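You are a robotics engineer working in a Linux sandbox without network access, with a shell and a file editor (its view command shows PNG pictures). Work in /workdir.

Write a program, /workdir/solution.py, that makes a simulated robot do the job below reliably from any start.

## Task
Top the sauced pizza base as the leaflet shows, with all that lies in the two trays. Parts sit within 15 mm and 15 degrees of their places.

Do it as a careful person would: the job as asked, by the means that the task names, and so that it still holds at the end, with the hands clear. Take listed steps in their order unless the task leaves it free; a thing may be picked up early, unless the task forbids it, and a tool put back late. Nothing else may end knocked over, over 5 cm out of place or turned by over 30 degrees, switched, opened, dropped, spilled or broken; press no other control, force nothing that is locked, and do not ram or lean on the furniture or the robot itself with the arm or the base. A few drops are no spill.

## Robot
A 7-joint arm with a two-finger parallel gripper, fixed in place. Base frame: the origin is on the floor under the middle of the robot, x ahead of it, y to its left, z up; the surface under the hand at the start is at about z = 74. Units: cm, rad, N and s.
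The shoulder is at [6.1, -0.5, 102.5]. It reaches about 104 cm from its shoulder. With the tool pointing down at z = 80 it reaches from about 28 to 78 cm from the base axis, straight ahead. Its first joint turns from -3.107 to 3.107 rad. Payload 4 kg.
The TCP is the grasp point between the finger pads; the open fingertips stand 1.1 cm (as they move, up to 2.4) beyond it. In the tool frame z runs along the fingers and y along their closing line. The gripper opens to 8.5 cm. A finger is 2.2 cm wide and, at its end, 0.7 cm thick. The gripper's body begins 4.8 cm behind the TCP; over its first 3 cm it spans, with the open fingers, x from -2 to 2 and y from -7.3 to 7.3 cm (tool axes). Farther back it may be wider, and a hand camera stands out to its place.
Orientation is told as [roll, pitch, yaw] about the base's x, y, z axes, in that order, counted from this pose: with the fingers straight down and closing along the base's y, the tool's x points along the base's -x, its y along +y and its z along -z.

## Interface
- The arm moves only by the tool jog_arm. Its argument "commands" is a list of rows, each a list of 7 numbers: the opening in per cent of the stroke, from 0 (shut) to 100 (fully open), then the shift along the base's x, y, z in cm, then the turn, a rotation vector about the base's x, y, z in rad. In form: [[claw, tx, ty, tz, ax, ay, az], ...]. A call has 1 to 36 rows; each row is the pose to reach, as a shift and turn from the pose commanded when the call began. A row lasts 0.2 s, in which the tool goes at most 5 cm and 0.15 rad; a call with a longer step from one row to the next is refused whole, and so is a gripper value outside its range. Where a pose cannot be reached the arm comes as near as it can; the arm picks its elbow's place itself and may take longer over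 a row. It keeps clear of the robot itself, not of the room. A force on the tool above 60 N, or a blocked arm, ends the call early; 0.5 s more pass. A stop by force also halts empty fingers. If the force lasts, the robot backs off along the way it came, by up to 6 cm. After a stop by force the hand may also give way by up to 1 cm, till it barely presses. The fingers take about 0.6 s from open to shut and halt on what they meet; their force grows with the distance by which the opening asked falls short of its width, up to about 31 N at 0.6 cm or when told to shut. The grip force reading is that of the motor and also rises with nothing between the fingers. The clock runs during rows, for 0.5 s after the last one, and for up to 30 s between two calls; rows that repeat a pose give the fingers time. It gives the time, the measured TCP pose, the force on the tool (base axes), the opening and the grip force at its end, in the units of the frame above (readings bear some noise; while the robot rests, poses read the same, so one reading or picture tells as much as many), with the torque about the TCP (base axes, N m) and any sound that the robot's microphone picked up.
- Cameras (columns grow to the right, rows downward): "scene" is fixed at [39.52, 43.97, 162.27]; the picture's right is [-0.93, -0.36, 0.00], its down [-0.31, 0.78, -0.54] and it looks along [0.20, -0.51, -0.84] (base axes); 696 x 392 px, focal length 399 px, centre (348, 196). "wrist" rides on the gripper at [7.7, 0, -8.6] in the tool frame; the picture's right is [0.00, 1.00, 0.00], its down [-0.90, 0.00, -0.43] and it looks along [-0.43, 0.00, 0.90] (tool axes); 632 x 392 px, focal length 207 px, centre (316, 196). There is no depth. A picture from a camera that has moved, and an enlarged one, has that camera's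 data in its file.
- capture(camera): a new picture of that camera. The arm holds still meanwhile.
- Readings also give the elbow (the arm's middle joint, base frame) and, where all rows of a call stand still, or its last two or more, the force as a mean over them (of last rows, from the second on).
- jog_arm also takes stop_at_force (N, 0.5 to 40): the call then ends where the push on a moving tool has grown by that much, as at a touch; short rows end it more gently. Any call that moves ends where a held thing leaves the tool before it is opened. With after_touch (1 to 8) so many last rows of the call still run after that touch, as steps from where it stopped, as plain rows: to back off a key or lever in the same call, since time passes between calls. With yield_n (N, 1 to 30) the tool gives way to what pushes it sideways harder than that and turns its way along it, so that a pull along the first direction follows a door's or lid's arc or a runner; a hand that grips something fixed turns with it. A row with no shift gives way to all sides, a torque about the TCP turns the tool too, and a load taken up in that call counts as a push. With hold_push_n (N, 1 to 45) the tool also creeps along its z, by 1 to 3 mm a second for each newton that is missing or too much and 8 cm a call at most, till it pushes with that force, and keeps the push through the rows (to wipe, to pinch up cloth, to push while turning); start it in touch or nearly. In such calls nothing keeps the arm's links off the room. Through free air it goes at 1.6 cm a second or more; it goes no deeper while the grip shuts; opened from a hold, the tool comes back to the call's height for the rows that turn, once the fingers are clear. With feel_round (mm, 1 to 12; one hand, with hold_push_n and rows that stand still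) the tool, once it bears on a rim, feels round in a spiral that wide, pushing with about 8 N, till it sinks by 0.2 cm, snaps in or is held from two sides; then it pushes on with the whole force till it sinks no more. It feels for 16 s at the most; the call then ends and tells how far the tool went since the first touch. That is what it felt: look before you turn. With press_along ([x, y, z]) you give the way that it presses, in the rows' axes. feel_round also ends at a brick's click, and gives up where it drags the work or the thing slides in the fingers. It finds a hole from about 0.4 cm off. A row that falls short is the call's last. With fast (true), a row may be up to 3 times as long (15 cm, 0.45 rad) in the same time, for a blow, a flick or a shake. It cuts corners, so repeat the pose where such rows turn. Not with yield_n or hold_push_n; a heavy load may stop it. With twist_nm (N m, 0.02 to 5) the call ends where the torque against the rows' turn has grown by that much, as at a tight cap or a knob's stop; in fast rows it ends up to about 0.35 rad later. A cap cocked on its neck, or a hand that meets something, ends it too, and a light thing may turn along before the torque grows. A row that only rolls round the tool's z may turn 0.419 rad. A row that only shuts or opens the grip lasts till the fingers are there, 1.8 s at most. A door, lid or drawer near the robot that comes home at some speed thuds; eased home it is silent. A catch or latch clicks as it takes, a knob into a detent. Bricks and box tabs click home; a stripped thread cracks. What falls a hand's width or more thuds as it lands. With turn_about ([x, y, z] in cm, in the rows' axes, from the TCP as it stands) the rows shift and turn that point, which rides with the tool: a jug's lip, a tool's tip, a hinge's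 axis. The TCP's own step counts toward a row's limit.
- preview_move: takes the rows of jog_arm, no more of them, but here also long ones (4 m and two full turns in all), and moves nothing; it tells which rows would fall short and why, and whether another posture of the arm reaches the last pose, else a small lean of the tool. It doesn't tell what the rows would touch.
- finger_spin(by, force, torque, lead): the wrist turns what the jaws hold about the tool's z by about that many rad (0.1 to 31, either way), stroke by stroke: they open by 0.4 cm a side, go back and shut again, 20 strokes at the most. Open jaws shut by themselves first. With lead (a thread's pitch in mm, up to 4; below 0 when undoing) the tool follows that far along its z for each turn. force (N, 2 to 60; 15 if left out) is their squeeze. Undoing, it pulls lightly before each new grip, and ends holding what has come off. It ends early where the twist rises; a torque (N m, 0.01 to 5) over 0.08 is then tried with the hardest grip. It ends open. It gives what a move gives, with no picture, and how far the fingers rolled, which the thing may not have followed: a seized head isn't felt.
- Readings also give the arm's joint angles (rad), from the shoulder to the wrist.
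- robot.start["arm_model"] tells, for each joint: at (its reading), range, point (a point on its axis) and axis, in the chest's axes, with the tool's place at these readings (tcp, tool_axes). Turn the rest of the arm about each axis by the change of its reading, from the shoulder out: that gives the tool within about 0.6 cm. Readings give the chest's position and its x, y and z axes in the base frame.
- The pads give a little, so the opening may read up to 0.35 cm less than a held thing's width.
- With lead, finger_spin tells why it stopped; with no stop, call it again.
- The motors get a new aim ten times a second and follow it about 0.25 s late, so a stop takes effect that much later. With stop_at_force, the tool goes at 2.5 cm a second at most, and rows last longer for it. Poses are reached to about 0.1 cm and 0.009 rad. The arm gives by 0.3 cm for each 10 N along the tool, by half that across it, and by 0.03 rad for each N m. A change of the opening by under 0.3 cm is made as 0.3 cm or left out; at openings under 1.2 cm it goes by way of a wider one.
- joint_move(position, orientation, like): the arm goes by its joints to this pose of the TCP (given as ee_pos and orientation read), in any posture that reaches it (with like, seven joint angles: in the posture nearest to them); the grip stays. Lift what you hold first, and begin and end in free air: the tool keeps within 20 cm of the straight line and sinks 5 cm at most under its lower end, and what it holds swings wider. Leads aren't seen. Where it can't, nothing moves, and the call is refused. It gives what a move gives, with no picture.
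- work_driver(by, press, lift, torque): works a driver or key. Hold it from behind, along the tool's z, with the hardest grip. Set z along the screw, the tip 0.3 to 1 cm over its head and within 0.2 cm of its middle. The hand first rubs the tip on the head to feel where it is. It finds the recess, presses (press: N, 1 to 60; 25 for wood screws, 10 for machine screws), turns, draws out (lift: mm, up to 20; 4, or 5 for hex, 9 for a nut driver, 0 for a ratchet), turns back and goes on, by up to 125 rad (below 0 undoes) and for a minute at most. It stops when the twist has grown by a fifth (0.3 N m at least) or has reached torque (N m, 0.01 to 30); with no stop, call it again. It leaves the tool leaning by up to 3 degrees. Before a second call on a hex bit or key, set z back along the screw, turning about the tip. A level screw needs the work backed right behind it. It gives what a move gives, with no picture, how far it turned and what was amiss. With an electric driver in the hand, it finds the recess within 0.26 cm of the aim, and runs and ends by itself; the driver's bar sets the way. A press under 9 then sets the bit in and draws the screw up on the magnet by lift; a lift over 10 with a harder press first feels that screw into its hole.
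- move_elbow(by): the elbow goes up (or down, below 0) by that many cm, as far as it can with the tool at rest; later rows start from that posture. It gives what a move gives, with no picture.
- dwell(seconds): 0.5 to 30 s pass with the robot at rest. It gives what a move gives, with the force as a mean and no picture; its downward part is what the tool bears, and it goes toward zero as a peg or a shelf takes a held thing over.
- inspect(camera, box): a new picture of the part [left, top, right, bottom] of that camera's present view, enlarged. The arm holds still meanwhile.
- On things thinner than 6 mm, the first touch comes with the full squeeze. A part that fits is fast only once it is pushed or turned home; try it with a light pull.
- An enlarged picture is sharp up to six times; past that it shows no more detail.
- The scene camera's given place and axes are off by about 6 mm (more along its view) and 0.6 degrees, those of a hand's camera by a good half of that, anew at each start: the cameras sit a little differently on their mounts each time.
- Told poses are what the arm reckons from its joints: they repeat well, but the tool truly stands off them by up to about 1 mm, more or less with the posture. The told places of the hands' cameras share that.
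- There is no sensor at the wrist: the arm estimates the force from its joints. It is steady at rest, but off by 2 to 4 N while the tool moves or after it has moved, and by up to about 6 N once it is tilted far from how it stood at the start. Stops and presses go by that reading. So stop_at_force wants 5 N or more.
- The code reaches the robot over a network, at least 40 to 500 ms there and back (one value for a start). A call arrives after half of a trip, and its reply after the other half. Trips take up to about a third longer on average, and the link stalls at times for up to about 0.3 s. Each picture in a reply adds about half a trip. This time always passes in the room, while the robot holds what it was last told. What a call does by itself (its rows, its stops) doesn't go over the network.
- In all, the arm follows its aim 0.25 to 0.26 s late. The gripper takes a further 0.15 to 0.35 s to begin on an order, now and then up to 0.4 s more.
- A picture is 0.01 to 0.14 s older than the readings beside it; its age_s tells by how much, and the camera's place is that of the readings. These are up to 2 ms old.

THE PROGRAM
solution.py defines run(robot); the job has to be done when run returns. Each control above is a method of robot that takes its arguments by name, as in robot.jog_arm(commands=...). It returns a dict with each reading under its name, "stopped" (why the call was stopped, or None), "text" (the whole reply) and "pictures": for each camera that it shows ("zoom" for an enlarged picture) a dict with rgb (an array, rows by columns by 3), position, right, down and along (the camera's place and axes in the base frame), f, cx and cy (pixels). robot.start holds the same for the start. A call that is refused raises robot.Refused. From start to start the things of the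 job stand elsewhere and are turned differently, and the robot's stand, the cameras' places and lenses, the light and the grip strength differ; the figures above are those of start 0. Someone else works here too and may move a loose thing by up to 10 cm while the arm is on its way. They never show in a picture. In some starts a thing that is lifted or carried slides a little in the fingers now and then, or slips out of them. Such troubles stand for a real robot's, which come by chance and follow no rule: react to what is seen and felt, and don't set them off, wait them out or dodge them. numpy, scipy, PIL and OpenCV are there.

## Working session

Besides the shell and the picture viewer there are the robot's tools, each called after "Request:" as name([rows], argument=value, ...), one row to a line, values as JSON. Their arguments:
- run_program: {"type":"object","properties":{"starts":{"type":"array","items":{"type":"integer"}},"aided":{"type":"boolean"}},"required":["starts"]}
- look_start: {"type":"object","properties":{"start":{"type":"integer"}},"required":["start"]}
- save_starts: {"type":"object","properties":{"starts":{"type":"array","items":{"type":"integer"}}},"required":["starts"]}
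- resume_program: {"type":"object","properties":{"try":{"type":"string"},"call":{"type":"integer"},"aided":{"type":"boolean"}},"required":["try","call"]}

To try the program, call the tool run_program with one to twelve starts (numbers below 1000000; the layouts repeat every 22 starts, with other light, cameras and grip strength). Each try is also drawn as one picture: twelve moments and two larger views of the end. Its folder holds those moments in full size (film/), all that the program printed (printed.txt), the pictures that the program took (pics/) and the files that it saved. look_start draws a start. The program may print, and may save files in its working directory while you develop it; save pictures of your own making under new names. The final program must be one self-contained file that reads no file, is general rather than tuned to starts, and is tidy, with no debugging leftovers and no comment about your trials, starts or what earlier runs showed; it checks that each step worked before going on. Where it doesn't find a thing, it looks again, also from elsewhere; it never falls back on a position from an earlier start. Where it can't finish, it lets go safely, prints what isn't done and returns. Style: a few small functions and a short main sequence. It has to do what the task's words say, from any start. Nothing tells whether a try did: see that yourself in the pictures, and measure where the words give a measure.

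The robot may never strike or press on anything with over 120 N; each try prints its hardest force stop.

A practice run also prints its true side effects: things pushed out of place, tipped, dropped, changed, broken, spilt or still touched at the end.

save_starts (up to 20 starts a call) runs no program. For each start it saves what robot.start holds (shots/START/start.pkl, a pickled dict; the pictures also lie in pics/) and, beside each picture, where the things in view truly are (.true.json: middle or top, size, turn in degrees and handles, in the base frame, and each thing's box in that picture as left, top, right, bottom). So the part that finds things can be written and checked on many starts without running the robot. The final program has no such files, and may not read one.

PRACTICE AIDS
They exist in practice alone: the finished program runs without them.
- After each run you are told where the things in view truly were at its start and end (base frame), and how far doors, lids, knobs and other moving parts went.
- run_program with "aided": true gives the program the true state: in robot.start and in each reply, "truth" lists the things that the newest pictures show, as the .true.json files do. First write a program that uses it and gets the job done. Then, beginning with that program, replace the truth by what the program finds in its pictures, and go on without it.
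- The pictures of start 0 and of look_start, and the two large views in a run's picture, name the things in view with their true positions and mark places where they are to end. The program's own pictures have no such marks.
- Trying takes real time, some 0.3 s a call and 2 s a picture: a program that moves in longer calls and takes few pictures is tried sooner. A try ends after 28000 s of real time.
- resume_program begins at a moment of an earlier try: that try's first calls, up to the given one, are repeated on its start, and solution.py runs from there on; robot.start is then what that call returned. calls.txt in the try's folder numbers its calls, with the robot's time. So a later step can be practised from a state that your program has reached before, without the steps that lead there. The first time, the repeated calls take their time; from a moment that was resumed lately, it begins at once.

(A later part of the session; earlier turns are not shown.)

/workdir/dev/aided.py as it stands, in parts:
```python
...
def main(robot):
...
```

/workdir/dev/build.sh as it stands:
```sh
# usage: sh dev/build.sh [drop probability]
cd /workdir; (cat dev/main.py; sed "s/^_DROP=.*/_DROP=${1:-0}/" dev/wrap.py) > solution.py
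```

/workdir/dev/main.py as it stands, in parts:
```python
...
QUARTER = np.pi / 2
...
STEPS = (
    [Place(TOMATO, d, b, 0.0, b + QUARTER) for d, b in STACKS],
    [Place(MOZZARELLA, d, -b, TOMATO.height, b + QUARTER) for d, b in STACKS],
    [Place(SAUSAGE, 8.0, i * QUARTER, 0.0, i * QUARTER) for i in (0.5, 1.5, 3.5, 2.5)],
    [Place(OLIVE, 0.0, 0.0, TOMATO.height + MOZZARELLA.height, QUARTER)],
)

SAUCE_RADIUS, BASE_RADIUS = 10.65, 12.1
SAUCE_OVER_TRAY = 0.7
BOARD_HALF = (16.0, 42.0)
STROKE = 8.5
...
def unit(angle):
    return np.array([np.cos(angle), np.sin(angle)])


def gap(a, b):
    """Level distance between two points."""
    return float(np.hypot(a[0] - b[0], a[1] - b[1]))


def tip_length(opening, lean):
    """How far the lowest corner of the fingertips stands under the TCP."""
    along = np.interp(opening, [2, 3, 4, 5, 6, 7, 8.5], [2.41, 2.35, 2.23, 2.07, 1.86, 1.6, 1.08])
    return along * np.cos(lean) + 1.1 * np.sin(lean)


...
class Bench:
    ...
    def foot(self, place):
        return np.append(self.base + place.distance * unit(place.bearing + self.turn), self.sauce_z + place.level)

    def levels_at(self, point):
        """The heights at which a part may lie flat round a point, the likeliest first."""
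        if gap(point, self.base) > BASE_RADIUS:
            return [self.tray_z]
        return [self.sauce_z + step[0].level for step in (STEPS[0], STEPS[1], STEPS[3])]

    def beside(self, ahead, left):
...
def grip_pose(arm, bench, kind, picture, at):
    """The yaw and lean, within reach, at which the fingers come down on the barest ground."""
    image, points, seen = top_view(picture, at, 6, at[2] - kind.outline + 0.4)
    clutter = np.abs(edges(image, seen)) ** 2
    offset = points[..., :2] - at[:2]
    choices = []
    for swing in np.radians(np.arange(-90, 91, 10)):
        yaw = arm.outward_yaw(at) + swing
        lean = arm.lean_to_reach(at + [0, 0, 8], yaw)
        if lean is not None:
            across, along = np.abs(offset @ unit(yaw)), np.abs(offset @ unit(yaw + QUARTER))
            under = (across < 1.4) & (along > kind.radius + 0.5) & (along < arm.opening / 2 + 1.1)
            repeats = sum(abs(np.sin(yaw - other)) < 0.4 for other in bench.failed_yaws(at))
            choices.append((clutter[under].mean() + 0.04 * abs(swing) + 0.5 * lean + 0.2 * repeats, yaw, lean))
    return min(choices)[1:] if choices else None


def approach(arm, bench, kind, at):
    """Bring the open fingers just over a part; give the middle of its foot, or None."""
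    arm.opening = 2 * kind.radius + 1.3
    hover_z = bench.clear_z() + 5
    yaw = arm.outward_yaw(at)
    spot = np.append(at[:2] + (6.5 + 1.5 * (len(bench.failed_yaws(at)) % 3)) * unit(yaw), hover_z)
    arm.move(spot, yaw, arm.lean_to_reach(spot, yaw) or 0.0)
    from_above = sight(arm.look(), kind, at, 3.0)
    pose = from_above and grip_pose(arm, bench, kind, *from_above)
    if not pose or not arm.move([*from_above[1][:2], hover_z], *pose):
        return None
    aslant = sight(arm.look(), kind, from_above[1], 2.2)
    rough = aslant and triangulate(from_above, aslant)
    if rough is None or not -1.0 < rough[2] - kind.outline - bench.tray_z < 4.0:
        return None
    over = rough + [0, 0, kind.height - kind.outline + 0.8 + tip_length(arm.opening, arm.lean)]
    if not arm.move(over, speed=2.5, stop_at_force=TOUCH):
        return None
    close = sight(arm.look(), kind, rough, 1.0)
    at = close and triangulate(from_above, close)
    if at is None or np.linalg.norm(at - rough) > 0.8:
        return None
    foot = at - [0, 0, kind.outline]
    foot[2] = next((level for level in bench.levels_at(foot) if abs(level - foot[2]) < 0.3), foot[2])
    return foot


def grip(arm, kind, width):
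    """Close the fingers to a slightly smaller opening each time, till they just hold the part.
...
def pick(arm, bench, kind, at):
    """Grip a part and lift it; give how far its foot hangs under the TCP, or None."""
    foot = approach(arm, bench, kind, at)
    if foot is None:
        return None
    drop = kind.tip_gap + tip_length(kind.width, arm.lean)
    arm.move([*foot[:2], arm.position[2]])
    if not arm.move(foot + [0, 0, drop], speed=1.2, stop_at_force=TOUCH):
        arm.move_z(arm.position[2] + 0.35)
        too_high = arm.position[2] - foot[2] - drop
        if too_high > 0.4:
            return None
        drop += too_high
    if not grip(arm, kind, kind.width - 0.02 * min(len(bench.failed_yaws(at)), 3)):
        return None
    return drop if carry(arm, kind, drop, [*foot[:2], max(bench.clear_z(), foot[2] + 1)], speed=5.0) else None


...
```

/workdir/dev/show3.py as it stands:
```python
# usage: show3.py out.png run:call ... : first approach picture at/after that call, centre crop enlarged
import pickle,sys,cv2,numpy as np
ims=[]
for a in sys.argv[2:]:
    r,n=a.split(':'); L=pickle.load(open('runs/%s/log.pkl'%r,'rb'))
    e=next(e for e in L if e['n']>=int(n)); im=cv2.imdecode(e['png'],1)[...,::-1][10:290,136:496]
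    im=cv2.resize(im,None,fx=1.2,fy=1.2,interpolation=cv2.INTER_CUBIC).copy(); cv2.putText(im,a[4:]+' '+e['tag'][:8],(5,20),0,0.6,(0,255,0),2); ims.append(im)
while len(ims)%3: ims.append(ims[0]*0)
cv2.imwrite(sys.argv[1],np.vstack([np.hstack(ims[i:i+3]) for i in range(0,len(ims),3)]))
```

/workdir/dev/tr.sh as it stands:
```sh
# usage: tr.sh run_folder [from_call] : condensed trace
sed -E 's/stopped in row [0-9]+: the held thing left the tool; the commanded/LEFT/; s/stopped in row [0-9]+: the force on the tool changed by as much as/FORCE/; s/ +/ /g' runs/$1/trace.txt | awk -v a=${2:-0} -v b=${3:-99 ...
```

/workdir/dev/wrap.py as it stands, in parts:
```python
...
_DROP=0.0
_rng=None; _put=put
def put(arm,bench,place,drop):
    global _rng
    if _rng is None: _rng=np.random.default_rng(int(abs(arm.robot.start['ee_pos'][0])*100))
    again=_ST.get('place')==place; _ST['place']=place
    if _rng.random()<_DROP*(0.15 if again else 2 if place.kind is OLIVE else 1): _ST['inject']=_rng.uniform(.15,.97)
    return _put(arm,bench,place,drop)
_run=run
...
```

```bash
cd /workdir; cp dev/main.py solution.py; for s in 4 11 13; do echo "== $s"; sh dev/tr.sh 030_start$s | tail -32; done
```

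```text
== 4
grip#504 True moz ask 3.48 w 3.47 F [1.4, 0.8, 1.0] z 78.33
is_seated#516 True moz base [63.17 -4.12] true [ 0.03 -0.18 0.02] tilt 0 t=827
approach#522 sau [ 71.03 -24.35 77.43] -> [ 70.99 -24.08 75.78] yaw 230 lean 0 true [ 0.01 -0.02 0.02] tilt 0
grip#535 True sau ask 3.02 w 3.04 F [1.4, 0.7, 0.4] z 78.74
 INJECT#539 at 0.16
holds#543 EMPTY looked 2.99 [0.1, 0.2, 0.1] true [ 1.87 -22.94 -3.78] tilt 0
approach#553 sau [ 70.74 -21.52 77.43] -> [ 70.68 -21.43 75.78] yaw 182 lean 0 true [0.02 0.03 0.02] tilt 0
grip#558 True sau ask 3.08 w 3.15 F [0.6, 0.7, 0.3] z 78.82
holds#560 EMPTY looked 3.13 [0.7, 0.3, 0.0] true [ 0.02 0.13 -3.78] tilt 0
approach#570 sau [ 70.74 -21.47 77.43] -> [ 70.69 -21.34 75.78] yaw 152 lean 0 true [0.01 0.04 0.02] tilt 0
grip#579 True sau ask 3.04 w 3.08 F [0.7, 1.4, 0.7] z 78.85
is_seated#591 True sau base [63.2 -4.08] true [-0.06 0.13 0.02] tilt 0 t=946
approach#597 sau [ 71. -30.87 77.43] -> [ 70.92 -30.48 75.78] yaw 155 lean 5 true [-0.02 -0.02 0.02] tilt 0
grip#610 True sau ask 3.02 w 3.04 F [0.9, 0.8, 0.9] z 78.89
is_seated#622 True sau base [63.18 -4.07] true [-0.03 0.12 0.02] tilt 0 t=996
approach#628 sau [ 70.72 -35.01 77.43] -> [ 70.9 -36.89 75.78] yaw 141 lean 10 true [-0. -0.01 0.02] tilt 0
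grip#655 True sau ask 2.90 w 2.92 F [0.2, 1.2, 0.8] z 78.94
 INJECT#659 at 0.74
holds#661 EMPTY looked 2.88 [1.6, 0.5, 0.0] true [ 0.56 -7.27 -4.58] tilt 0
approach#669 sau [ 69.35 -16.7 77.43] -> None yaw 105 lean 0 true [ 0.05 -0.3 -2.03] tilt 0
approach#678 sau [ 69.37 -16.71 77.43] -> [ 69.43 -16.95 75.2 ] yaw 75 lean 0 true [-0.03 -0.05 0.2 ] tilt 0
 stop#680 FORCE [69.5, -16.89, 79.18] w 4.32 0.2 F [-0.7, -0.5, -0.3]
approach#691 sau [ 69.37 -16.72 77.43] -> [ 69.39 -16.89 75.78] yaw 105 lean 0 true [ 0.01 -0.11 -0.38] tilt 0
grip#706 True sau ask 2.94 w 2.97 F [1.0, 1.3, 0.9] z 78.78
holds#710 EMPTY looked 2.92 [0.2, 0.1, 0.1] true [ 0.01 -0.11 -4.58] tilt 0
approach#720 sau [ 69.3 -16.68 77.43] -> [ 69.27 -16.94 74.34] yaw 135 lean 0 true [ 0.13 -0.06 1.06] tilt 0
 stop#722 FORCE [69.25, -16.92, 78.69] w 4.32 0.4 F [-1.4, 1.3, 0.1]
approach#733 sau [ 69.3 -16.68 77.43] -> [ 69.34 -16.97 74.46] yaw 75 lean 0 true [ 0.06 -0.03 0.94] tilt 0
 stop#735 FORCE [69.4, -16.99, 79.15] w 4.32 0.4 F [-2.0, -0.3, 0.0]
approach#746 sau [ 69.32 -16.69 77.43] -> [ 69.29 -16.99 75.41] yaw 225 lean 0 true [ 0.11 -0.01 -0.01] tilt 0
 stop#748 FORCE [69.26, -17.0, 79.14] w 4.32 0.5 F [-1.9, -2.2, 0.8]
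approach#759 sau [ 69.3 -16.71 77.43] -> None yaw 105 lean 0 true [ 0.1 -0.29 -2.03] tilt 0
== 11
find_bench#3 [57.95 6.3 ] z 75.05 turn 0.003
calibrate#13 [-0.1 0.08 0. ] [-0.25 0.26 -0.04] z 75.72
approach#21 tom [58.05 28.24 76.72] -> [58. 28.24 75.72] yaw 228 lean 0 true [-0. -0.04 0.08] tilt 0
 stop#22 FORCE [58.01, 28.26, 77.65] w 6.33 0.3 F [1.2, 0.8, 2.0]
feel_tray#22 z 75.90
approach#31 tom [58.05 28.24 76.9 ] -> [58.03 28.23 75.9 ] yaw 228 lean 0 true [-0.03 -0.03 -0.1 ] tilt 0
grip#36 True tom ask 4.95 w 4.96 F [1.3, 0.4, 0.2] z 78.23
 INJECT#40 at 0.31
holds#42 EMPTY looked 4.92 [0.8, 0.4, 0.0] true [ 0.22 21.9 -4.2 ] tilt 20
approach#52 tom [58.2 21.17 76.9 ] -> [58.23 21.13 76.32] yaw 182 lean 0 true [-0.03 -0.13 -1.12] tilt 20
grip#57 True tom ask 4.95 w 5.00 F [1.3, 1.5, 1.5] z 79.13
holds#61 EMPTY looked 4.96 [0.1, 0.0, 0.0] true [ 0.07 -0.13 -4.5 ] tilt 26
approach#71 tom [58.29 21.33 76.9 ] -> [58.34 21.18 76.47] yaw 152 lean 0 true [-0.04 -0.18 -1.57] tilt 26
grip#76 True tom ask 4.93 w 5.00 F [1.3, 2.0, 1.0] z 79.14
holds#78 EMPTY looked 4.96 [2.0, 1.0, 0.0] true [-0.14 0.02 -4.5 ] tilt 28
approach#88 tom [58.14 21.61 76.9 ] -> [58.18 21.32 76.33] yaw 212 lean 0 true [ 0.02 -0.12 -1.43] tilt 28
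grip#93 True tom ask 4.91 w 4.96 F [2.2, 1.6, 1.8] z 79.10
holds#95 EMPTY looked 4.92 [1.6, 1.8, 0.0] true [ 0.22 -0.02 -4.4 ] tilt 29
approach#105 tom [58.4 21.79 76.9 ] -> [58.51 21.5 76.71] yaw 242 lean 0 true [-0.11 -0.2 -1.71] tilt 29
grip#110 True tom ask 4.89 w 4.92 F [0.3, 0.9, 0.4] z 79.07
holds#112 EMPTY looked 4.92 [0.9, 0.4, 0.0] true [-0.11 -0.2 -4.5 ] tilt 30
approach#122 tom [58.4 21.66 76.9 ] -> [58.45 21.49 76.46] yaw 182 lean 0 true [-0.05 -0.19 -1.56] tilt 30
grip#127 True tom ask 4.89 w 4.96 F [1.8, 1.7, 1.5] z 79.13
holds#131 EMPTY looked 4.92 [0.1, 0.0, 0.1] true [ 0.05 0.01 -4.5 ] tilt 33
approach#141 tom [58.47 21.94 76.9 ] -> [58.52 21.73 76.68] yaw 122 lean 0 true [-0.02 -0.23 -1.78] tilt 33
grip#162 True tom ask 4.79 w 4.81 F [1.1, 1.2, 0.1] z 79.01
 stop#163 LEFT [58.47, 21.69, 80.6] w 4.81 0.2 F [0.7, 0.5, -0.2]
holds#166 looked 4.81 [0.2, 0.2, 0.1] true [-0.07 -0.19 -3.37] tilt 34
holds#170 EMPTY looked 4.77 [0.1, 0.1, 0.0] true [-0.12 -0.23 -4.5 ] tilt 34
approach#180 tom [58.42 21.96 76.9 ] -> [58.47 21.76 76.61] yaw 152 lean 0 true [-0.07 -0.26 -1.71] tilt 34
grip#185 True tom ask 4.89 w 4.92 F [1.7, 1.0, 1.1] z 79.16
holds#187 EMPTY looked 4.88 [1.0, 1.1, 0.0] true [ 0.03 -0.06 -4.5 ] tilt 37
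== 13
is_seated#255 True moz base [58.13 10.98] true [0.1 0.22 0. ] tilt 0 t=396
approach#261 moz [49.95 -9.1 77. ] -> [49.93 -9.13 75.8 ] yaw 239 lean 0 true [0.07 0.03 0. ] tilt 0
grip#274 True moz ask 3.46 w 3.47 F [0.7, 1.1, 0.9] z 78.43
 INJECT#278 at 0.35
holds#282 EMPTY looked 3.44 [0.1, 0.0, 0.2] true [ 0.07 7.42 -2.1 ] tilt 0
approach#292 moz [52.12 -1.96 77. ] -> [51.85 -2.21 75.26] yaw 258 lean 0 true [0.15 0.11 0.14] tilt 180
grip#301 True moz ask 3.50 w 3.53 F [1.0, 1.2, 0.5] z 77.87
 INJECT#305 at 0.21
holds#307 EMPTY looked 3.47 [0.7, 1.0, 0.0] true [ 0.07 7.42 -2.1 ] tilt 0
approach#317 moz [51.69 2.89 77.7 ] -> [51.71 2.9 76.5 ] yaw 194 lean 0 true [ 0.09 0.1 -0.2 ] tilt 165
grip#322 True moz ask 3.54 w 3.53 F [0.4, 1.0, 0.2] z 79.26
holds#326 looked 3.53 [0.2, 0.3, 0.2] true [ 0.09 -0. -0.5 ] tilt 163
is_seated#335 True moz base [58.2 11.37] true [ 0. -0.17 0. ] tilt 180 t=509
approach#341 moz [ 57.91 -15.51 77. ] -> [ 57.9 -15.5 75.8] yaw 164 lean 0 true [0.1 0. 0. ] tilt 0
grip#358 True moz ask 3.46 w 3.47 F [1.2, 0.9, 1.4] z 78.30
 INJECT#362 at 0.54
holds#366 EMPTY looked 3.47 [0.1, 0.1, 0.0] true [ 7.2 -0.14 -2.1 ] tilt 180
approach#376 moz [54.54 -2.67 77. ] -> [54.31 -3.01 75.06] yaw 257 lean 0 true [0.19 0.31 0.34] tilt 4
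 stop#378 FORCE [54.33, -2.99, 78.63] w 4.88 0.1 F [0.4, 1.1, 1.4]
approach#389 moz [54.53 -2.69 77. ] -> [54.33 -2.89 75.29] yaw 177 lean 0 true [0.17 0.19 0.11] tilt 4
 stop#391 FORCE [54.33, -2.87, 79.08] w 4.88 0.3 F [0.2, 0.2, -0.3]
approach#402 moz [54.54 -2.62 77. ] -> [54.34 -2.88 75.8 ] yaw 107 lean 0 true [ 0.16 0.18 -0.4 ] tilt 4
grip#407 True moz ask 3.50 w 3.56 F [2.1, 2.8, 2.7] z 78.82
holds#411 EMPTY looked 3.47 [0.1, 0.0, 0.1] true [-0.04 0.18 -4.3 ] tilt 4
approach#421 moz [54.36 -2.65 77. ] -> [54.25 -2.95 75.13] yaw 257 lean 0 true [0.05 0.25 0.17] tilt 4
 stop#423 FORCE [54.26, -2.96, 78.69] w 4.81 0.0 F [0.9, 1.1, 0.5]
approach#434 moz [54.39 -2.61 77. ] -> [54.26 -2.83 75.41] yaw 147 lean 0 true [ 0.04 0.13 -0.11] tilt 4
 stop#436 FORCE [54.28, -2.83, 79.13] w 4.81 0.0 F [1.2, -0.9, 1.2]
approach#447 moz [54.41 -2.59 77. ] -> [54.17 -2.88 75.11] yaw 207 lean 0 true [0.13 0.18 0.19] tilt 3
 stop#449 FORCE [54.14, -2.91, 79.12] w 4.81 0.3 F [0.5, 0.5, 1.6]
approach#460 moz [54.38 -2.62 77. ] -> [54.13 -2.88 75.22] yaw 177 lean 0 true [0.17 0.18 0.18] tilt 3
 stop#462 FORCE [54.1, -2.85, 79.11] w 4.81 0.5 F [-1.6, 0.9, 2.5]
```

```bash
cd /workdir; cp dev/main.py dev/main_v4.py; python - <<'EOF'
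p='dev/main.py'; s=open(p).read()
def rep(a,b):
    global s
    assert s.count(a)==1,(a,s.count(a)); s=s.replace(a,b)
rep('''SAUCE_RADIUS, BASE_RADIUS = 10.65, 12.1
SAUCE_OVER_TRAY = 0.7
''','''SAUCE_RADIUS, BASE_RADIUS, RIM_DISTANCE = 10.65, 12.1, 15.5
SAUCE_OVER_TRAY, TRAY_OVER_BOARD = 0.7, 0.4
''')
rep('''    def levels_at(self, point):
        """The heights at which a part may lie flat round a point, the likeliest first."""
        if gap(point, self.base) > BASE_RADIUS:
            return [self.tray_z]
        return [self.sauce_z + step[0].level for step in (STEPS[0], STEPS[1], STEPS[3])]
''','''    def to_rim(self, point):
        """How far a point lies short of the trays' near rims."""
        return RIM_DISTANCE - abs((point[:2] - self.board) @ unit(self.turn + QUARTER))

    def levels_at(self, point):
        """The heights at which a part may lie flat round a point, the lowest first."""
        if gap(point, self.base) < BASE_RADIUS:
            return [self.sauce_z + step[0].level for step in (STEPS[0], STEPS[1], STEPS[3])]
        return [self.tray_z - TRAY_OVER_BOARD, self.tray_z] if self.to_rim(point) > 0 else [self.tray_z]

    def wall_at(self, kind, point):
        """For a part between sauce and tray, the bearing of the nearer of crust and rim; else None."""
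        x, y = point[:2] - self.base
        if np.hypot(x, y) < SAUCE_RADIUS or self.to_rim(point) < -0.8 * kind.radius:
            return None
        return self.turn if self.to_rim(point) < np.hypot(x, y) - BASE_RADIUS else np.arctan2(y, x) + QUARTER
''')
rep('''    """The yaw and lean, within reach, at which the fingers come down on the barest ground."""
''','''    """The yaw and lean, within reach, at which the fingers find bare ground or close along a wall."""
''')
rep('''    choices = []
    for swing in np.radians(np.arange(-90, 91, 10)):
''','''    wall = bench.wall_at(kind, at)
    choices = []
    for swing in np.radians(np.arange(-90, 91, 5)):
''')
rep('''            choices.append((clutter[under].mean() + 0.04 * abs(swing) + 0.5 * lean + 0.2 * repeats, yaw, lean))
''','''            askew = 0.0 if wall is None else abs(np.cos(yaw - wall))
            cost = clutter[under].mean() + 0.04 * abs(swing) + 0.5 * lean + 0.2 * repeats + 1.5 * askew
            choices.append((cost, yaw, lean))
''')
rep('''    foot[2] = next((level for level in bench.levels_at(foot) if abs(level - foot[2]) < 0.3), foot[2])
    return foot
''','''    level = min(bench.levels_at(foot), key=lambda z: abs(z - foot[2]))
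    if abs(level - foot[2]) < 0.3 or foot[2] < level < bench.sauce_z:
        foot[2] = level
    return foot
''')
rep('''    if rough is None or not -1.0 < rough[2] - kind.outline - bench.tray_z < 4.0:
        return None
''','''    if rough is None or not -1.6 < rough[2] - kind.outline - bench.tray_z < 4.0:
        return None
''')
rep('''    drop = kind.tip_gap + tip_length(kind.width, arm.lean)
''','''    drop = max(kind.tip_gap, bench.tray_z + 0.15 - foot[2]) + tip_length(kind.width, arm.lean)
''')
open(p,'w').write(s)
p='dev/wrap.py'; s=open(p).read()
rep('''_ST['inject']=_rng.uniform(.15,.97)
''','''_ST['inject']=_frac(arm,bench,place)
''')
rep('''_rng=None; _put=put
''','''_GAP=0
def _frac(arm,bench,place):
    if not _GAP: return _rng.uniform(.15,.97)
    t=np.linspace(0,1,200); P=arm.position[:2]+t[:,None]*(bench.foot(place)[:2]-arm.position[:2])
    r=np.linalg.norm(P-bench.base,axis=1); want=_rng.uniform(12.5,16.5)
    return max(t[np.argmax(r<want)],0.05) if r[0]>want+1 else 0
_rng=None; _put=put
''')
open(p,'w').write(s)
open('dev/build.sh','w').write('''# usage: sh dev/build.sh [drop probability] [1 = aim drops at the gap]
cd /workdir; (cat dev/main.py; sed "s/^_DROP=.*/_DROP=${1:-0}/; s/^_GAP=.*/_GAP=${2:-0}/" dev/wrap.py) > solution.py
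''')
EOF
python dev/show3.py dev/t.png 030_start4:664 030_start4:667 030_start4:669 030_start4:715 030_start4:718 030_start4:720; sh dev/tr.sh 030_start1 | grep -B1 -A2 INJECT | head -80
```

```text
grip#36 True tom ask 4.95 w 4.96 F [0.9, 0.4, 1.4] z 78.09
 INJECT#40 at 0.40
holds#44 EMPTY looked 4.96 [0.1, 0.1, 0.0] true [ 1.01 19.96 -4.07] tilt 29
approach#54 tom [59.52 24.43 76.87] -> [59.54 24.09 76.72] yaw 275 lean 0 true [-0.04 0.01 -1.42] tilt 29
--
grip#237 True tom ask 4.93 w 4.96 F [0.8, 1.0, 0.3] z 78.13
 INJECT#241 at 0.19
holds#243 EMPTY looked 4.93 [1.1, 0.6, 0.0] true [-0.61 -7.42 -2.87] tilt 0
approach#253 tom [48.95 27.95 76.87] -> [49.01 27.85 76.47] yaw 203 lean 0 true [-0.01 -0.05 -0.67] tilt 14
--
grip#331 True tom ask 4.93 w 4.96 F [0.6, 0.3, 1.1] z 78.21
 INJECT#335 at 0.57
holds#337 EMPTY looked 4.96 [0.2, 0.3, 0.0] true [ 7.01 0.29 -2.87] tilt 0
approach#347 tom [60.22 24.4 76.87] -> [60.26 24.27 76.67] yaw 275 lean 0 true [-0.06 0.03 -1.57] tilt 34
--
grip#476 True moz ask 3.46 w 3.47 F [0.5, 0.9, 1.3] z 78.43
 INJECT#480 at 0.81
holds#482 EMPTY looked 3.47 [0.8, 1.0, 0.0] true [-4. -2.86 -3.17] tilt 180
approach#492 moz [55.18 8.63 77.77] -> [55.08 8.62 76.57] yaw 170 lean 0 true [ 0.02 -0.02 -0.07] tilt 180
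--
grip#561 True moz ask 3.46 w 3.47 F [0.6, 0.7, 1.1] z 78.43
 INJECT#565 at 0.37
holds#569 EMPTY looked 3.47 [0.1, 0.2, 0.0] true [ 7.17 0.17 -2.27] tilt 180
approach#579 moz [ 55.98 -10.36 77.07] -> [ 55.93 -10.37 75.87] yaw 198 lean 0 true [-0.03 -0.03 -0.07] tilt 180
--
grip#621 True moz ask 3.46 w 3.47 F [1.4, 1.0, 0.8] z 78.36
 INJECT#625 at 0.29
holds#627 EMPTY looked 3.43 [0.9, 1.0, 0.0] true [-7.26 0.09 -2.27] tilt 180
approach#637 moz [53.73 -9.21 77.07] -> [53.66 -9.2 75.87] yaw 229 lean 0 true [-0.06 -0. -0.07] tilt 0
--
grip#867 True oli ask 2.00 w 2.01 F [1.7, 1.2, 1.3] z 78.59
 INJECT#871 at 0.95
holds#875 EMPTY looked 2.01 [0.1, 0.1, 0.1] true [ 2.2 4.95 -3.87] tilt 140
approach#885 oli [61.49 16.45 77.17] -> [61.43 16.32 76.57] yaw 197 lean 0 true [-0.03 0.08 -0.37] tilt 140
```

View /workdir/dev/t.png

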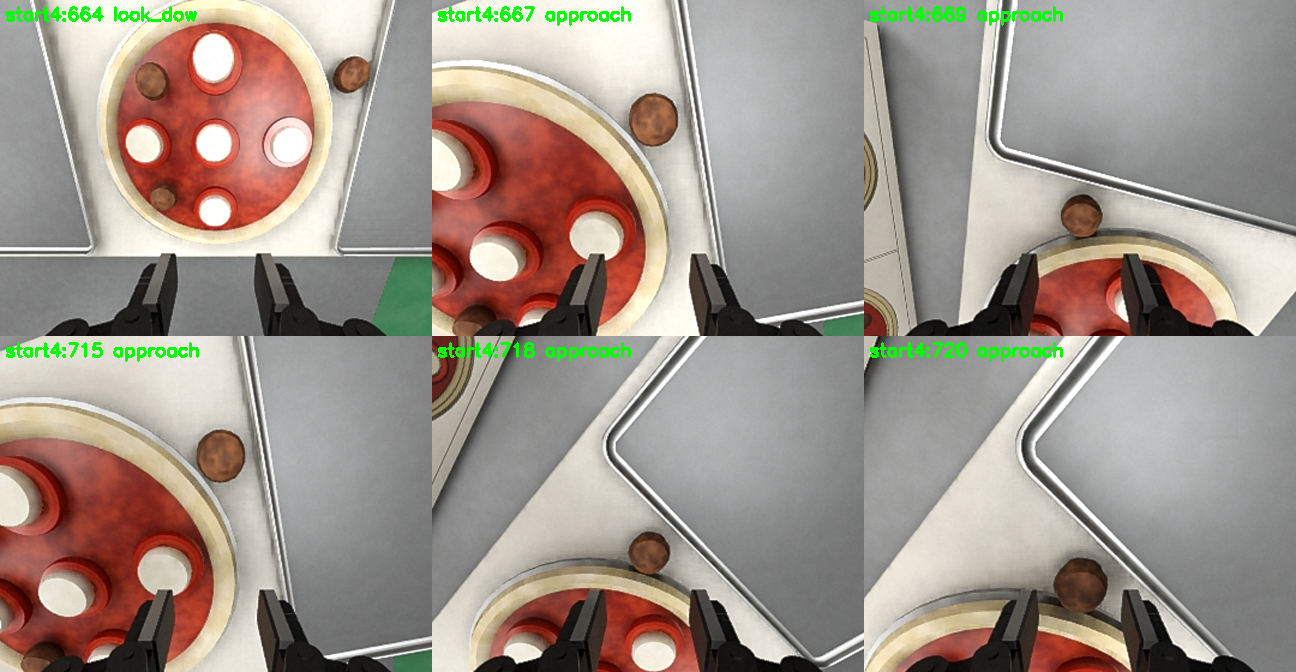

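```bash
cd /workdir; python - <<'EOF'
p='dev/main.py'; s=open(p).read()
def rep(a,b):
    global s
    assert s.count(a)==1,(a,s.count(a)); s=s.replace(a,b)
rep('''    over = rough + [0, 0, kind.height - kind.outline + 0.8 + tip_length(arm.opening, arm.lean)]
''','''    over = bench.foot_under(kind, rough) + [0, 0, kind.height + 0.8 + tip_length(arm.opening, arm.lean)]
''')
rep('''    if at is None or np.linalg.norm(at - rough) > 0.8:
        return None
    foot = at - [0, 0, kind.outline]
    level = min(bench.levels_at(foot), key=lambda z: abs(z - foot[2]))
    if abs(level - foot[2]) < 0.3 or foot[2] < level < bench.sauce_z:
        foot[2] = level
    return foot
''','''    if at is None or np.linalg.norm(at - rough) > 0.8:
        return None
    return bench.foot_under(kind, at)
''')
rep('''    def wall_at(self, kind, point):
''','''    def foot_under(self, kind, at):
        """The foot of a part sighted at a point, set on the level that bears it if there is one."""
        foot = at - [0, 0, kind.outline]
        level = min(self.levels_at(foot), key=lambda z: abs(z - foot[2]))
        if abs(level - foot[2]) < 0.3 or foot[2] < level < self.sauce_z:
            foot[2] = level
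        return foot

    def wall_at(self, kind, point):
''')
open(p,'w').write(s)
EOF
sh dev/build.sh 0.45 1; python -c "import ast;ast.parse(open('solution.py').read())"; grep -n "_GAP\|_DROP" solution.py
```

```text
698:_DROP=0.45
699:_GAP=1
701:    if not _GAP: return _rng.uniform(.15,.97)
710:    if _rng.random()<_DROP*(0.15 if again else 2 if place.kind is OLIVE else 1): _ST['inject']=_frac(arm,bench,place)
```

Request:
run_program(starts=[4,11,13,14,15], aided=true)

```text
start 4: the program ran to its end; ended at 1315 s after 810 calls; force stops 0; side effects: none; picture: runs/031_start4/film.png
truly, at the start (base frame, cm): thick tomato slice middle [54.6, 18.2, 76.3], turned -90.0 degrees; thick tomato slice middle [54.6, 26.8, 76.3], turned -67.0 degrees; thick tomato slice middle [63.0, 18.2, 76.3], turned -44.0 degrees; thick tomato slice middle [63.0, 26.8, 76.3], turned -21.0 degrees; thick tomato slice middle [71.4, 18.2, 76.3], turned 2.0 degrees; mozzarella slice middle [55.0, -24.1, 76.4], turned -90.0 degrees; mozzarella slice middle [55.0, -30.5, 76.4], turned -90.0 degrees; mozzarella slice middle [55.0, -36.9, 76.4], turned -90.0 degrees; mozzarella slice middle [63.0, -24.1, 76.4], turned -90.0 degrees; mozzarella slice middle [63.0, -30.5, 76.4], turned -90.0 degrees; sausage ball middle [63.0, -36.9, 77.1], turned -90.0 degrees; sausage ball middle [71.0, -24.1, 77.1], turned -20.0 degrees; sausage ball middle [71.0, -30.5, 77.1], turned 50.0 degrees; sausage ball middle [71.0, -36.9, 77.1], turned 120.0 degrees; olive half middle [71.4, 26.8, 76.4], turned -90.0 degrees; topping tray middle [63.0, -30.5, 76.0], turned -90.0 degrees
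truly, at the end (base frame, cm): thick tomato slice middle [56.1, -4.0, 77.0], turned 159.0 degrees; thick tomato slice middle [63.1, 3.2, 77.0], turned -45.0 degrees; thick tomato slice middle [63.3, -11.5, 77.0], turned -23.0 degrees; thick tomato slice middle [70.0, -4.1, 77.0], turned -96.0 degrees; thick tomato slice middle [63.2, -4.0, 77.0], turned 6.0 degrees; mozzarella slice middle [63.2, -4.0, 78.1], turned 10.0 degrees; mozzarella slice middle [70.5, -4.1, 78.1], turned 99.0 degrees; mozzarella slice middle [63.3, -11.1, 78.1], turned 125.0 degrees; mozzarella slice middle [63.3, 3.2, 78.1], turned -63.0 degrees; mozzarella slice middle [56.0, -4.0, 78.1], turned -63.0 degrees; sausage ball middle [57.5, -9.7, 77.8], turned -101.0 degrees; sausage ball middle [68.8, 1.7, 77.8], turned -171.0 degrees; sausage ball middle [57.6, 1.6, 77.8], turned 96.0 degrees; sausage ball middle [68.9, -9.6, 77.8], turned 130.0 degrees; olive half middle [63.3, -4.0, 79.7], turned -148.0 degrees; sauced pizza base middle [63.0, -4.0, 76.5], turned -90.0 degrees
The pizza is topped.

start 11: the program ran to its end; ended at 1189 s after 636 calls; force stops 0; side effects: none; picture: runs/031_start11/film.png
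truly, at the start (base frame, cm): thick tomato slice middle [49.6, 28.2, 76.3], turned -90.0 degrees; thick tomato slice middle [49.6, 36.8, 76.3], turned -67.0 degrees; thick tomato slice middle [58.0, 28.2, 76.3], turned -44.0 degrees; thick tomato slice middle [58.0, 36.8, 76.3], turned -21.0 degrees; thick tomato slice middle [66.4, 28.2, 76.3], turned 2.0 degrees; mozzarella slice middle [50.0, -14.1, 76.4], turned -90.0 degrees; mozzarella slice middle [50.0, -20.5, 76.4], turned -90.0 degrees; mozzarella slice middle [50.0, -26.9, 76.4], turned -90.0 degrees; mozzarella slice middle [58.0, -14.1, 76.4], turned -90.0 degrees; mozzarella slice middle [58.0, -20.5, 76.4], turned -90.0 degrees; sausage ball middle [58.0, -26.9, 77.1], turned -90.0 degrees; sausage ball middle [66.0, -14.1, 77.1], turned -20.0 degrees; sausage ball middle [66.0, -20.5, 77.1], turned 50.0 degrees; sausage ball middle [66.0, -26.9, 77.1], turned 120.0 degrees; olive half middle [66.4, 36.8, 76.4], turned -90.0 degrees; sauced pizza base middle [58.0, 6.0, 76.5], turned -90.0 degrees
truly, at the end (base frame, cm): thick tomato slice middle [50.9, 6.1, 77.0], turned -133.0 degrees; thick tomato slice middle [58.0, 13.1, 77.0], turned -88.0 degrees; thick tomato slice middle [57.9, -1.0, 77.0], turned -40.0 degrees; thick tomato slice middle [65.2, 6.1, 77.0], turned -106.0 degrees; thick tomato slice middle [58.2, 6.0, 77.0], turned -30.0 degrees; mozzarella slice middle [58.2, 6.2, 78.1], turned 179.0 degrees; mozzarella slice middle [65.3, 6.1, 78.1], turned -63.0 degrees; mozzarella slice middle [58.1, -1.1, 78.1], turned -130.0 degrees; mozzarella slice middle [58.1, 13.4, 78.1], turned 89.0 degrees; mozzarella slice middle [51.0, 6.1, 78.1], turned -68.0 degrees; sausage ball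 middle [63.8, 0.5, 78.0], turned -107.0 degrees; sausage ball middle [74.7, -5.3, 75.3], turned -124.0 degrees; sausage ball middle [63.7, 11.7, 77.8], turned -11.0 degrees; sausage ball middle [52.5, 11.9, 77.8], turned -151.0 degrees; olive half middle [66.4, 36.8, 76.4], turned -90.0 degrees; topping tray middle [58.0, -20.5, 76.0], turned -90.0 degrees
Not done: 1 x sausage ball not in place.
Not done: 1 x olive half not in place.

start 13: the program ran to its end; ended at 670 s after 425 calls; force stops 0; side effects: none; picture: runs/031_start13/film.png
truly, at the start (base frame, cm): thick tomato slice middle [49.6, 33.2, 76.3], turned -90.0 degrees; thick tomato slice middle [49.6, 41.8, 76.3], turned -67.0 degrees; thick tomato slice middle [58.0, 33.2, 76.3], turned -44.0 degrees; thick tomato slice middle [58.0, 41.8, 76.3], turned -21.0 degrees; thick tomato slice middle [66.4, 33.2, 76.3], turned 2.0 degrees; mozzarella slice middle [50.0, -9.1, 76.4], turned -90.0 degrees; mozzarella slice middle [50.0, -15.5, 76.4], turned -90.0 degrees; mozzarella slice middle [50.0, -21.9, 76.4], turned -90.0 degrees; mozzarella slice middle [58.0, -9.1, 76.4], turned -90.0 degrees; mozzarella slice middle [58.0, -15.5, 76.4], turned -90.0 degrees; sausage ball middle [58.0, -21.9, 77.1], turned -90.0 degrees; sausage ball middle [66.0, -9.1, 77.1], turned -20.0 degrees; sausage ball middle [66.0, -15.5, 77.1], turned 50.0 degrees; sausage ball middle [66.0, -21.9, 77.1], turned 120.0 degrees; olive half middle [66.4, 41.8, 76.4], turned -90.0 degrees; topping tray middle [58.0, -15.5, 76.0], turned -90.0 degrees
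truly, at the end (base frame, cm): thick tomato slice middle [51.2, 10.9, 77.0], turned 161.0 degrees; thick tomato slice middle [58.1, 18.4, 77.0], turned -23.0 degrees; thick tomato slice middle [57.8, 4.3, 77.0], turned 4.0 degrees; thick tomato slice middle [65.4, 11.0, 77.0], turned -132.0 degrees; thick tomato slice middle [58.2, 11.1, 77.0], turned 8.0 degrees; mozzarella slice middle [46.3, -3.0, 76.6], turned -54.0 degrees; mozzarella slice middle [50.0, -15.5, 76.4], turned -90.0 degrees; mozzarella slice middle [50.0, -21.9, 76.4], turned -90.0 degrees; mozzarella slice middle [58.1, 18.2, 78.1], turned -45.0 degrees; mozzarella slice middle [58.0, -15.5, 76.4], turned -90.0 degrees; sausage ball middle [58.0, -21.9, 77.1], turned -90.0 degrees; sausage ball middle [66.0, -9.1, 77.1], turned -20.0 degrees; sausage ball middle [66.0, -15.5, 77.1], turned 50.0 degrees; sausage ball middle [66.0, -21.9, 77.1], turned 120.0 degrees; olive half middle [65.8, 40.8, 76.4], turned -92.0 degrees; topping tray middle [58.0, -15.5, 76.0], turned -90.0 degrees
Not done: 4 x mozzarella slice not in place.
Not done: 4 x sausage ball not in place.
Not done: 1 x olive half not in place.

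start 14: the program ran to its end; ended at 797 s after 516 calls; force stops 0; side effects: none; picture: runs/031_start14/film.png
truly, at the start (base frame, cm): thick tomato slice middle [54.6, 33.2, 76.3], turned -90.0 degrees; thick tomato slice middle [54.6, 41.8, 76.3], turned -67.0 degrees; thick tomato slice middle [63.0, 33.2, 76.3], turned -44.0 degrees; thick tomato slice middle [63.0, 41.8, 76.3], turned -21.0 degrees; thick tomato slice middle [71.4, 33.2, 76.3], turned 2.0 degrees; mozzarella slice middle [55.0, -9.1, 76.4], turned -90.0 degrees; mozzarella slice middle [55.0, -15.5, 76.4], turned -90.0 degrees; mozzarella slice middle [55.0, -21.9, 76.4], turned -90.0 degrees; mozzarella slice middle [63.0, -9.1, 76.4], turned -90.0 degrees; mozzarella slice middle [63.0, -15.5, 76.4], turned -90.0 degrees; sausage ball middle [63.0, -21.9, 77.1], turned -90.0 degrees; sausage ball middle [71.0, -9.1, 77.1], turned -20.0 degrees; sausage ball middle [71.0, -15.5, 77.1], turned 50.0 degrees; sausage ball middle [71.0, -21.9, 77.1], turned 120.0 degrees; olive half middle [71.4, 41.8, 76.4], turned -90.0 degrees; topping tray middle [63.0, 37.5, 76.0], turned -90.0 degrees
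truly, at the end (base frame, cm): thick tomato slice middle [56.0, 11.1, 77.0], turned -130.0 degrees; thick tomato slice middle [63.1, 18.6, 77.0], turned -23.0 degrees; thick tomato slice middle [62.7, 3.6, 77.0], turned 11.0 degrees; thick tomato slice middle [70.4, 11.2, 77.0], turned -58.0 degrees; thick tomato slice middle [63.2, 11.3, 77.0], turned 10.0 degrees; mozzarella slice middle [63.1, 11.2, 78.1], turned 40.0 degrees; mozzarella slice middle [70.5, 11.3, 78.1], turned -72.0 degrees; mozzarella slice middle [63.1, 3.7, 78.1], turned -141.0 degrees; mozzarella slice middle [63.1, 18.4, 78.1], turned -86.0 degrees; mozzarella slice middle [55.9, 11.2, 78.1], turned -169.0 degrees; sausage ball middle [57.5, 16.8, 77.8], turned -55.0 degrees; sausage ball middle [68.8, 16.9, 77.8], turned -27.0 degrees; sausage ball middle [68.9, 5.7, 77.8], turned -177.0 degrees; olive half middle [71.4, 41.8, 76.4], turned -90.0 degrees; topping tray middle [63.0, -15.5, 76.0], turned -90.0 degrees; napkin middle [66.1, -45.7, 76.0], its own corners [[65.1, -36.4, 74.0], [52.2, -47.1, 76.3], [74.8, -60.1, 74.0], [76.9, -47.9, 74.5]], 40% lying open
Not done: 1 x sausage ball not in place.
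Not done: 1 x olive half not in place.

start 15: the program ran to its end; ended at 1036 s after 671 calls; force stops 0; side effects: none; picture: runs/031_start15/film.png
truly, at the start (base frame, cm): thick tomato slice middle [49.6, 33.2, 76.3], turned -90.0 degrees; thick tomato slice middle [49.6, 41.8, 76.3], turned -67.0 degrees; thick tomato slice middle [58.0, 33.2, 76.3], turned -44.0 degrees; thick tomato slice middle [58.0, 41.8, 76.3], turned -21.0 degrees; thick tomato slice middle [66.4, 33.2, 76.3], turned 2.0 degrees; mozzarella slice middle [50.0, -9.1, 76.4], turned -90.0 degrees; mozzarella slice middle [50.0, -15.5, 76.4], turned -90.0 degrees; mozzarella slice middle [50.0, -21.9, 76.4], turned -90.0 degrees; mozzarella slice middle [58.0, -9.1, 76.4], turned -90.0 degrees; mozzarella slice middle [58.0, -15.5, 76.4], turned -90.0 degrees; sausage ball middle [58.0, -21.9, 77.1], turned -90.0 degrees; sausage ball middle [66.0, -9.1, 77.1], turned -20.0 degrees; sausage ball middle [66.0, -15.5, 77.1], turned 50.0 degrees; sausage ball middle [66.0, -21.9, 77.1], turned 120.0 degrees; olive half middle [66.4, 41.8, 76.4], turned -90.0 degrees; topping tray middle [58.0, -15.5, 76.0], turned -90.0 degrees
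truly, at the end (base frame, cm): thick tomato slice middle [51.1, 11.0, 77.0], turned 161.0 degrees; thick tomato slice middle [58.1, 18.4, 77.0], turned -38.0 degrees; thick tomato slice middle [58.2, 3.9, 77.0], turned -23.0 degrees; thick tomato slice middle [65.2, 11.1, 77.0], turned -150.0 degrees; thick tomato slice middle [58.1, 11.1, 77.0], turned -5.0 degrees; mozzarella slice middle [58.1, 11.1, 78.1], turned -108.0 degrees; mozzarella slice middle [65.4, 11.1, 78.1], turned 3.0 degrees; mozzarella slice middle [58.0, 3.5, 78.1], turned -95.0 degrees; mozzarella slice middle [58.1, 18.2, 78.1], turned -65.0 degrees; mozzarella slice middle [51.1, 11.1, 78.1], turned -74.0 degrees; sausage ball middle [52.6, 16.8, 77.8], turned -22.0 degrees; sausage ball middle [76.8, 9.3, 75.5], turned -39.0 degrees; sausage ball middle [63.9, 16.7, 77.8], turned -27.0 degrees; sausage ball middle [63.8, 5.4, 77.8], turned 171.0 degrees; olive half middle [65.8, 40.7, 76.4], turned -92.0 degrees; topping tray middle [58.0, -15.5, 76.0], turned -90.0 degrees
Not done: 1 x sausage ball not in place.
Not done: 1 x olive half not in place.
```

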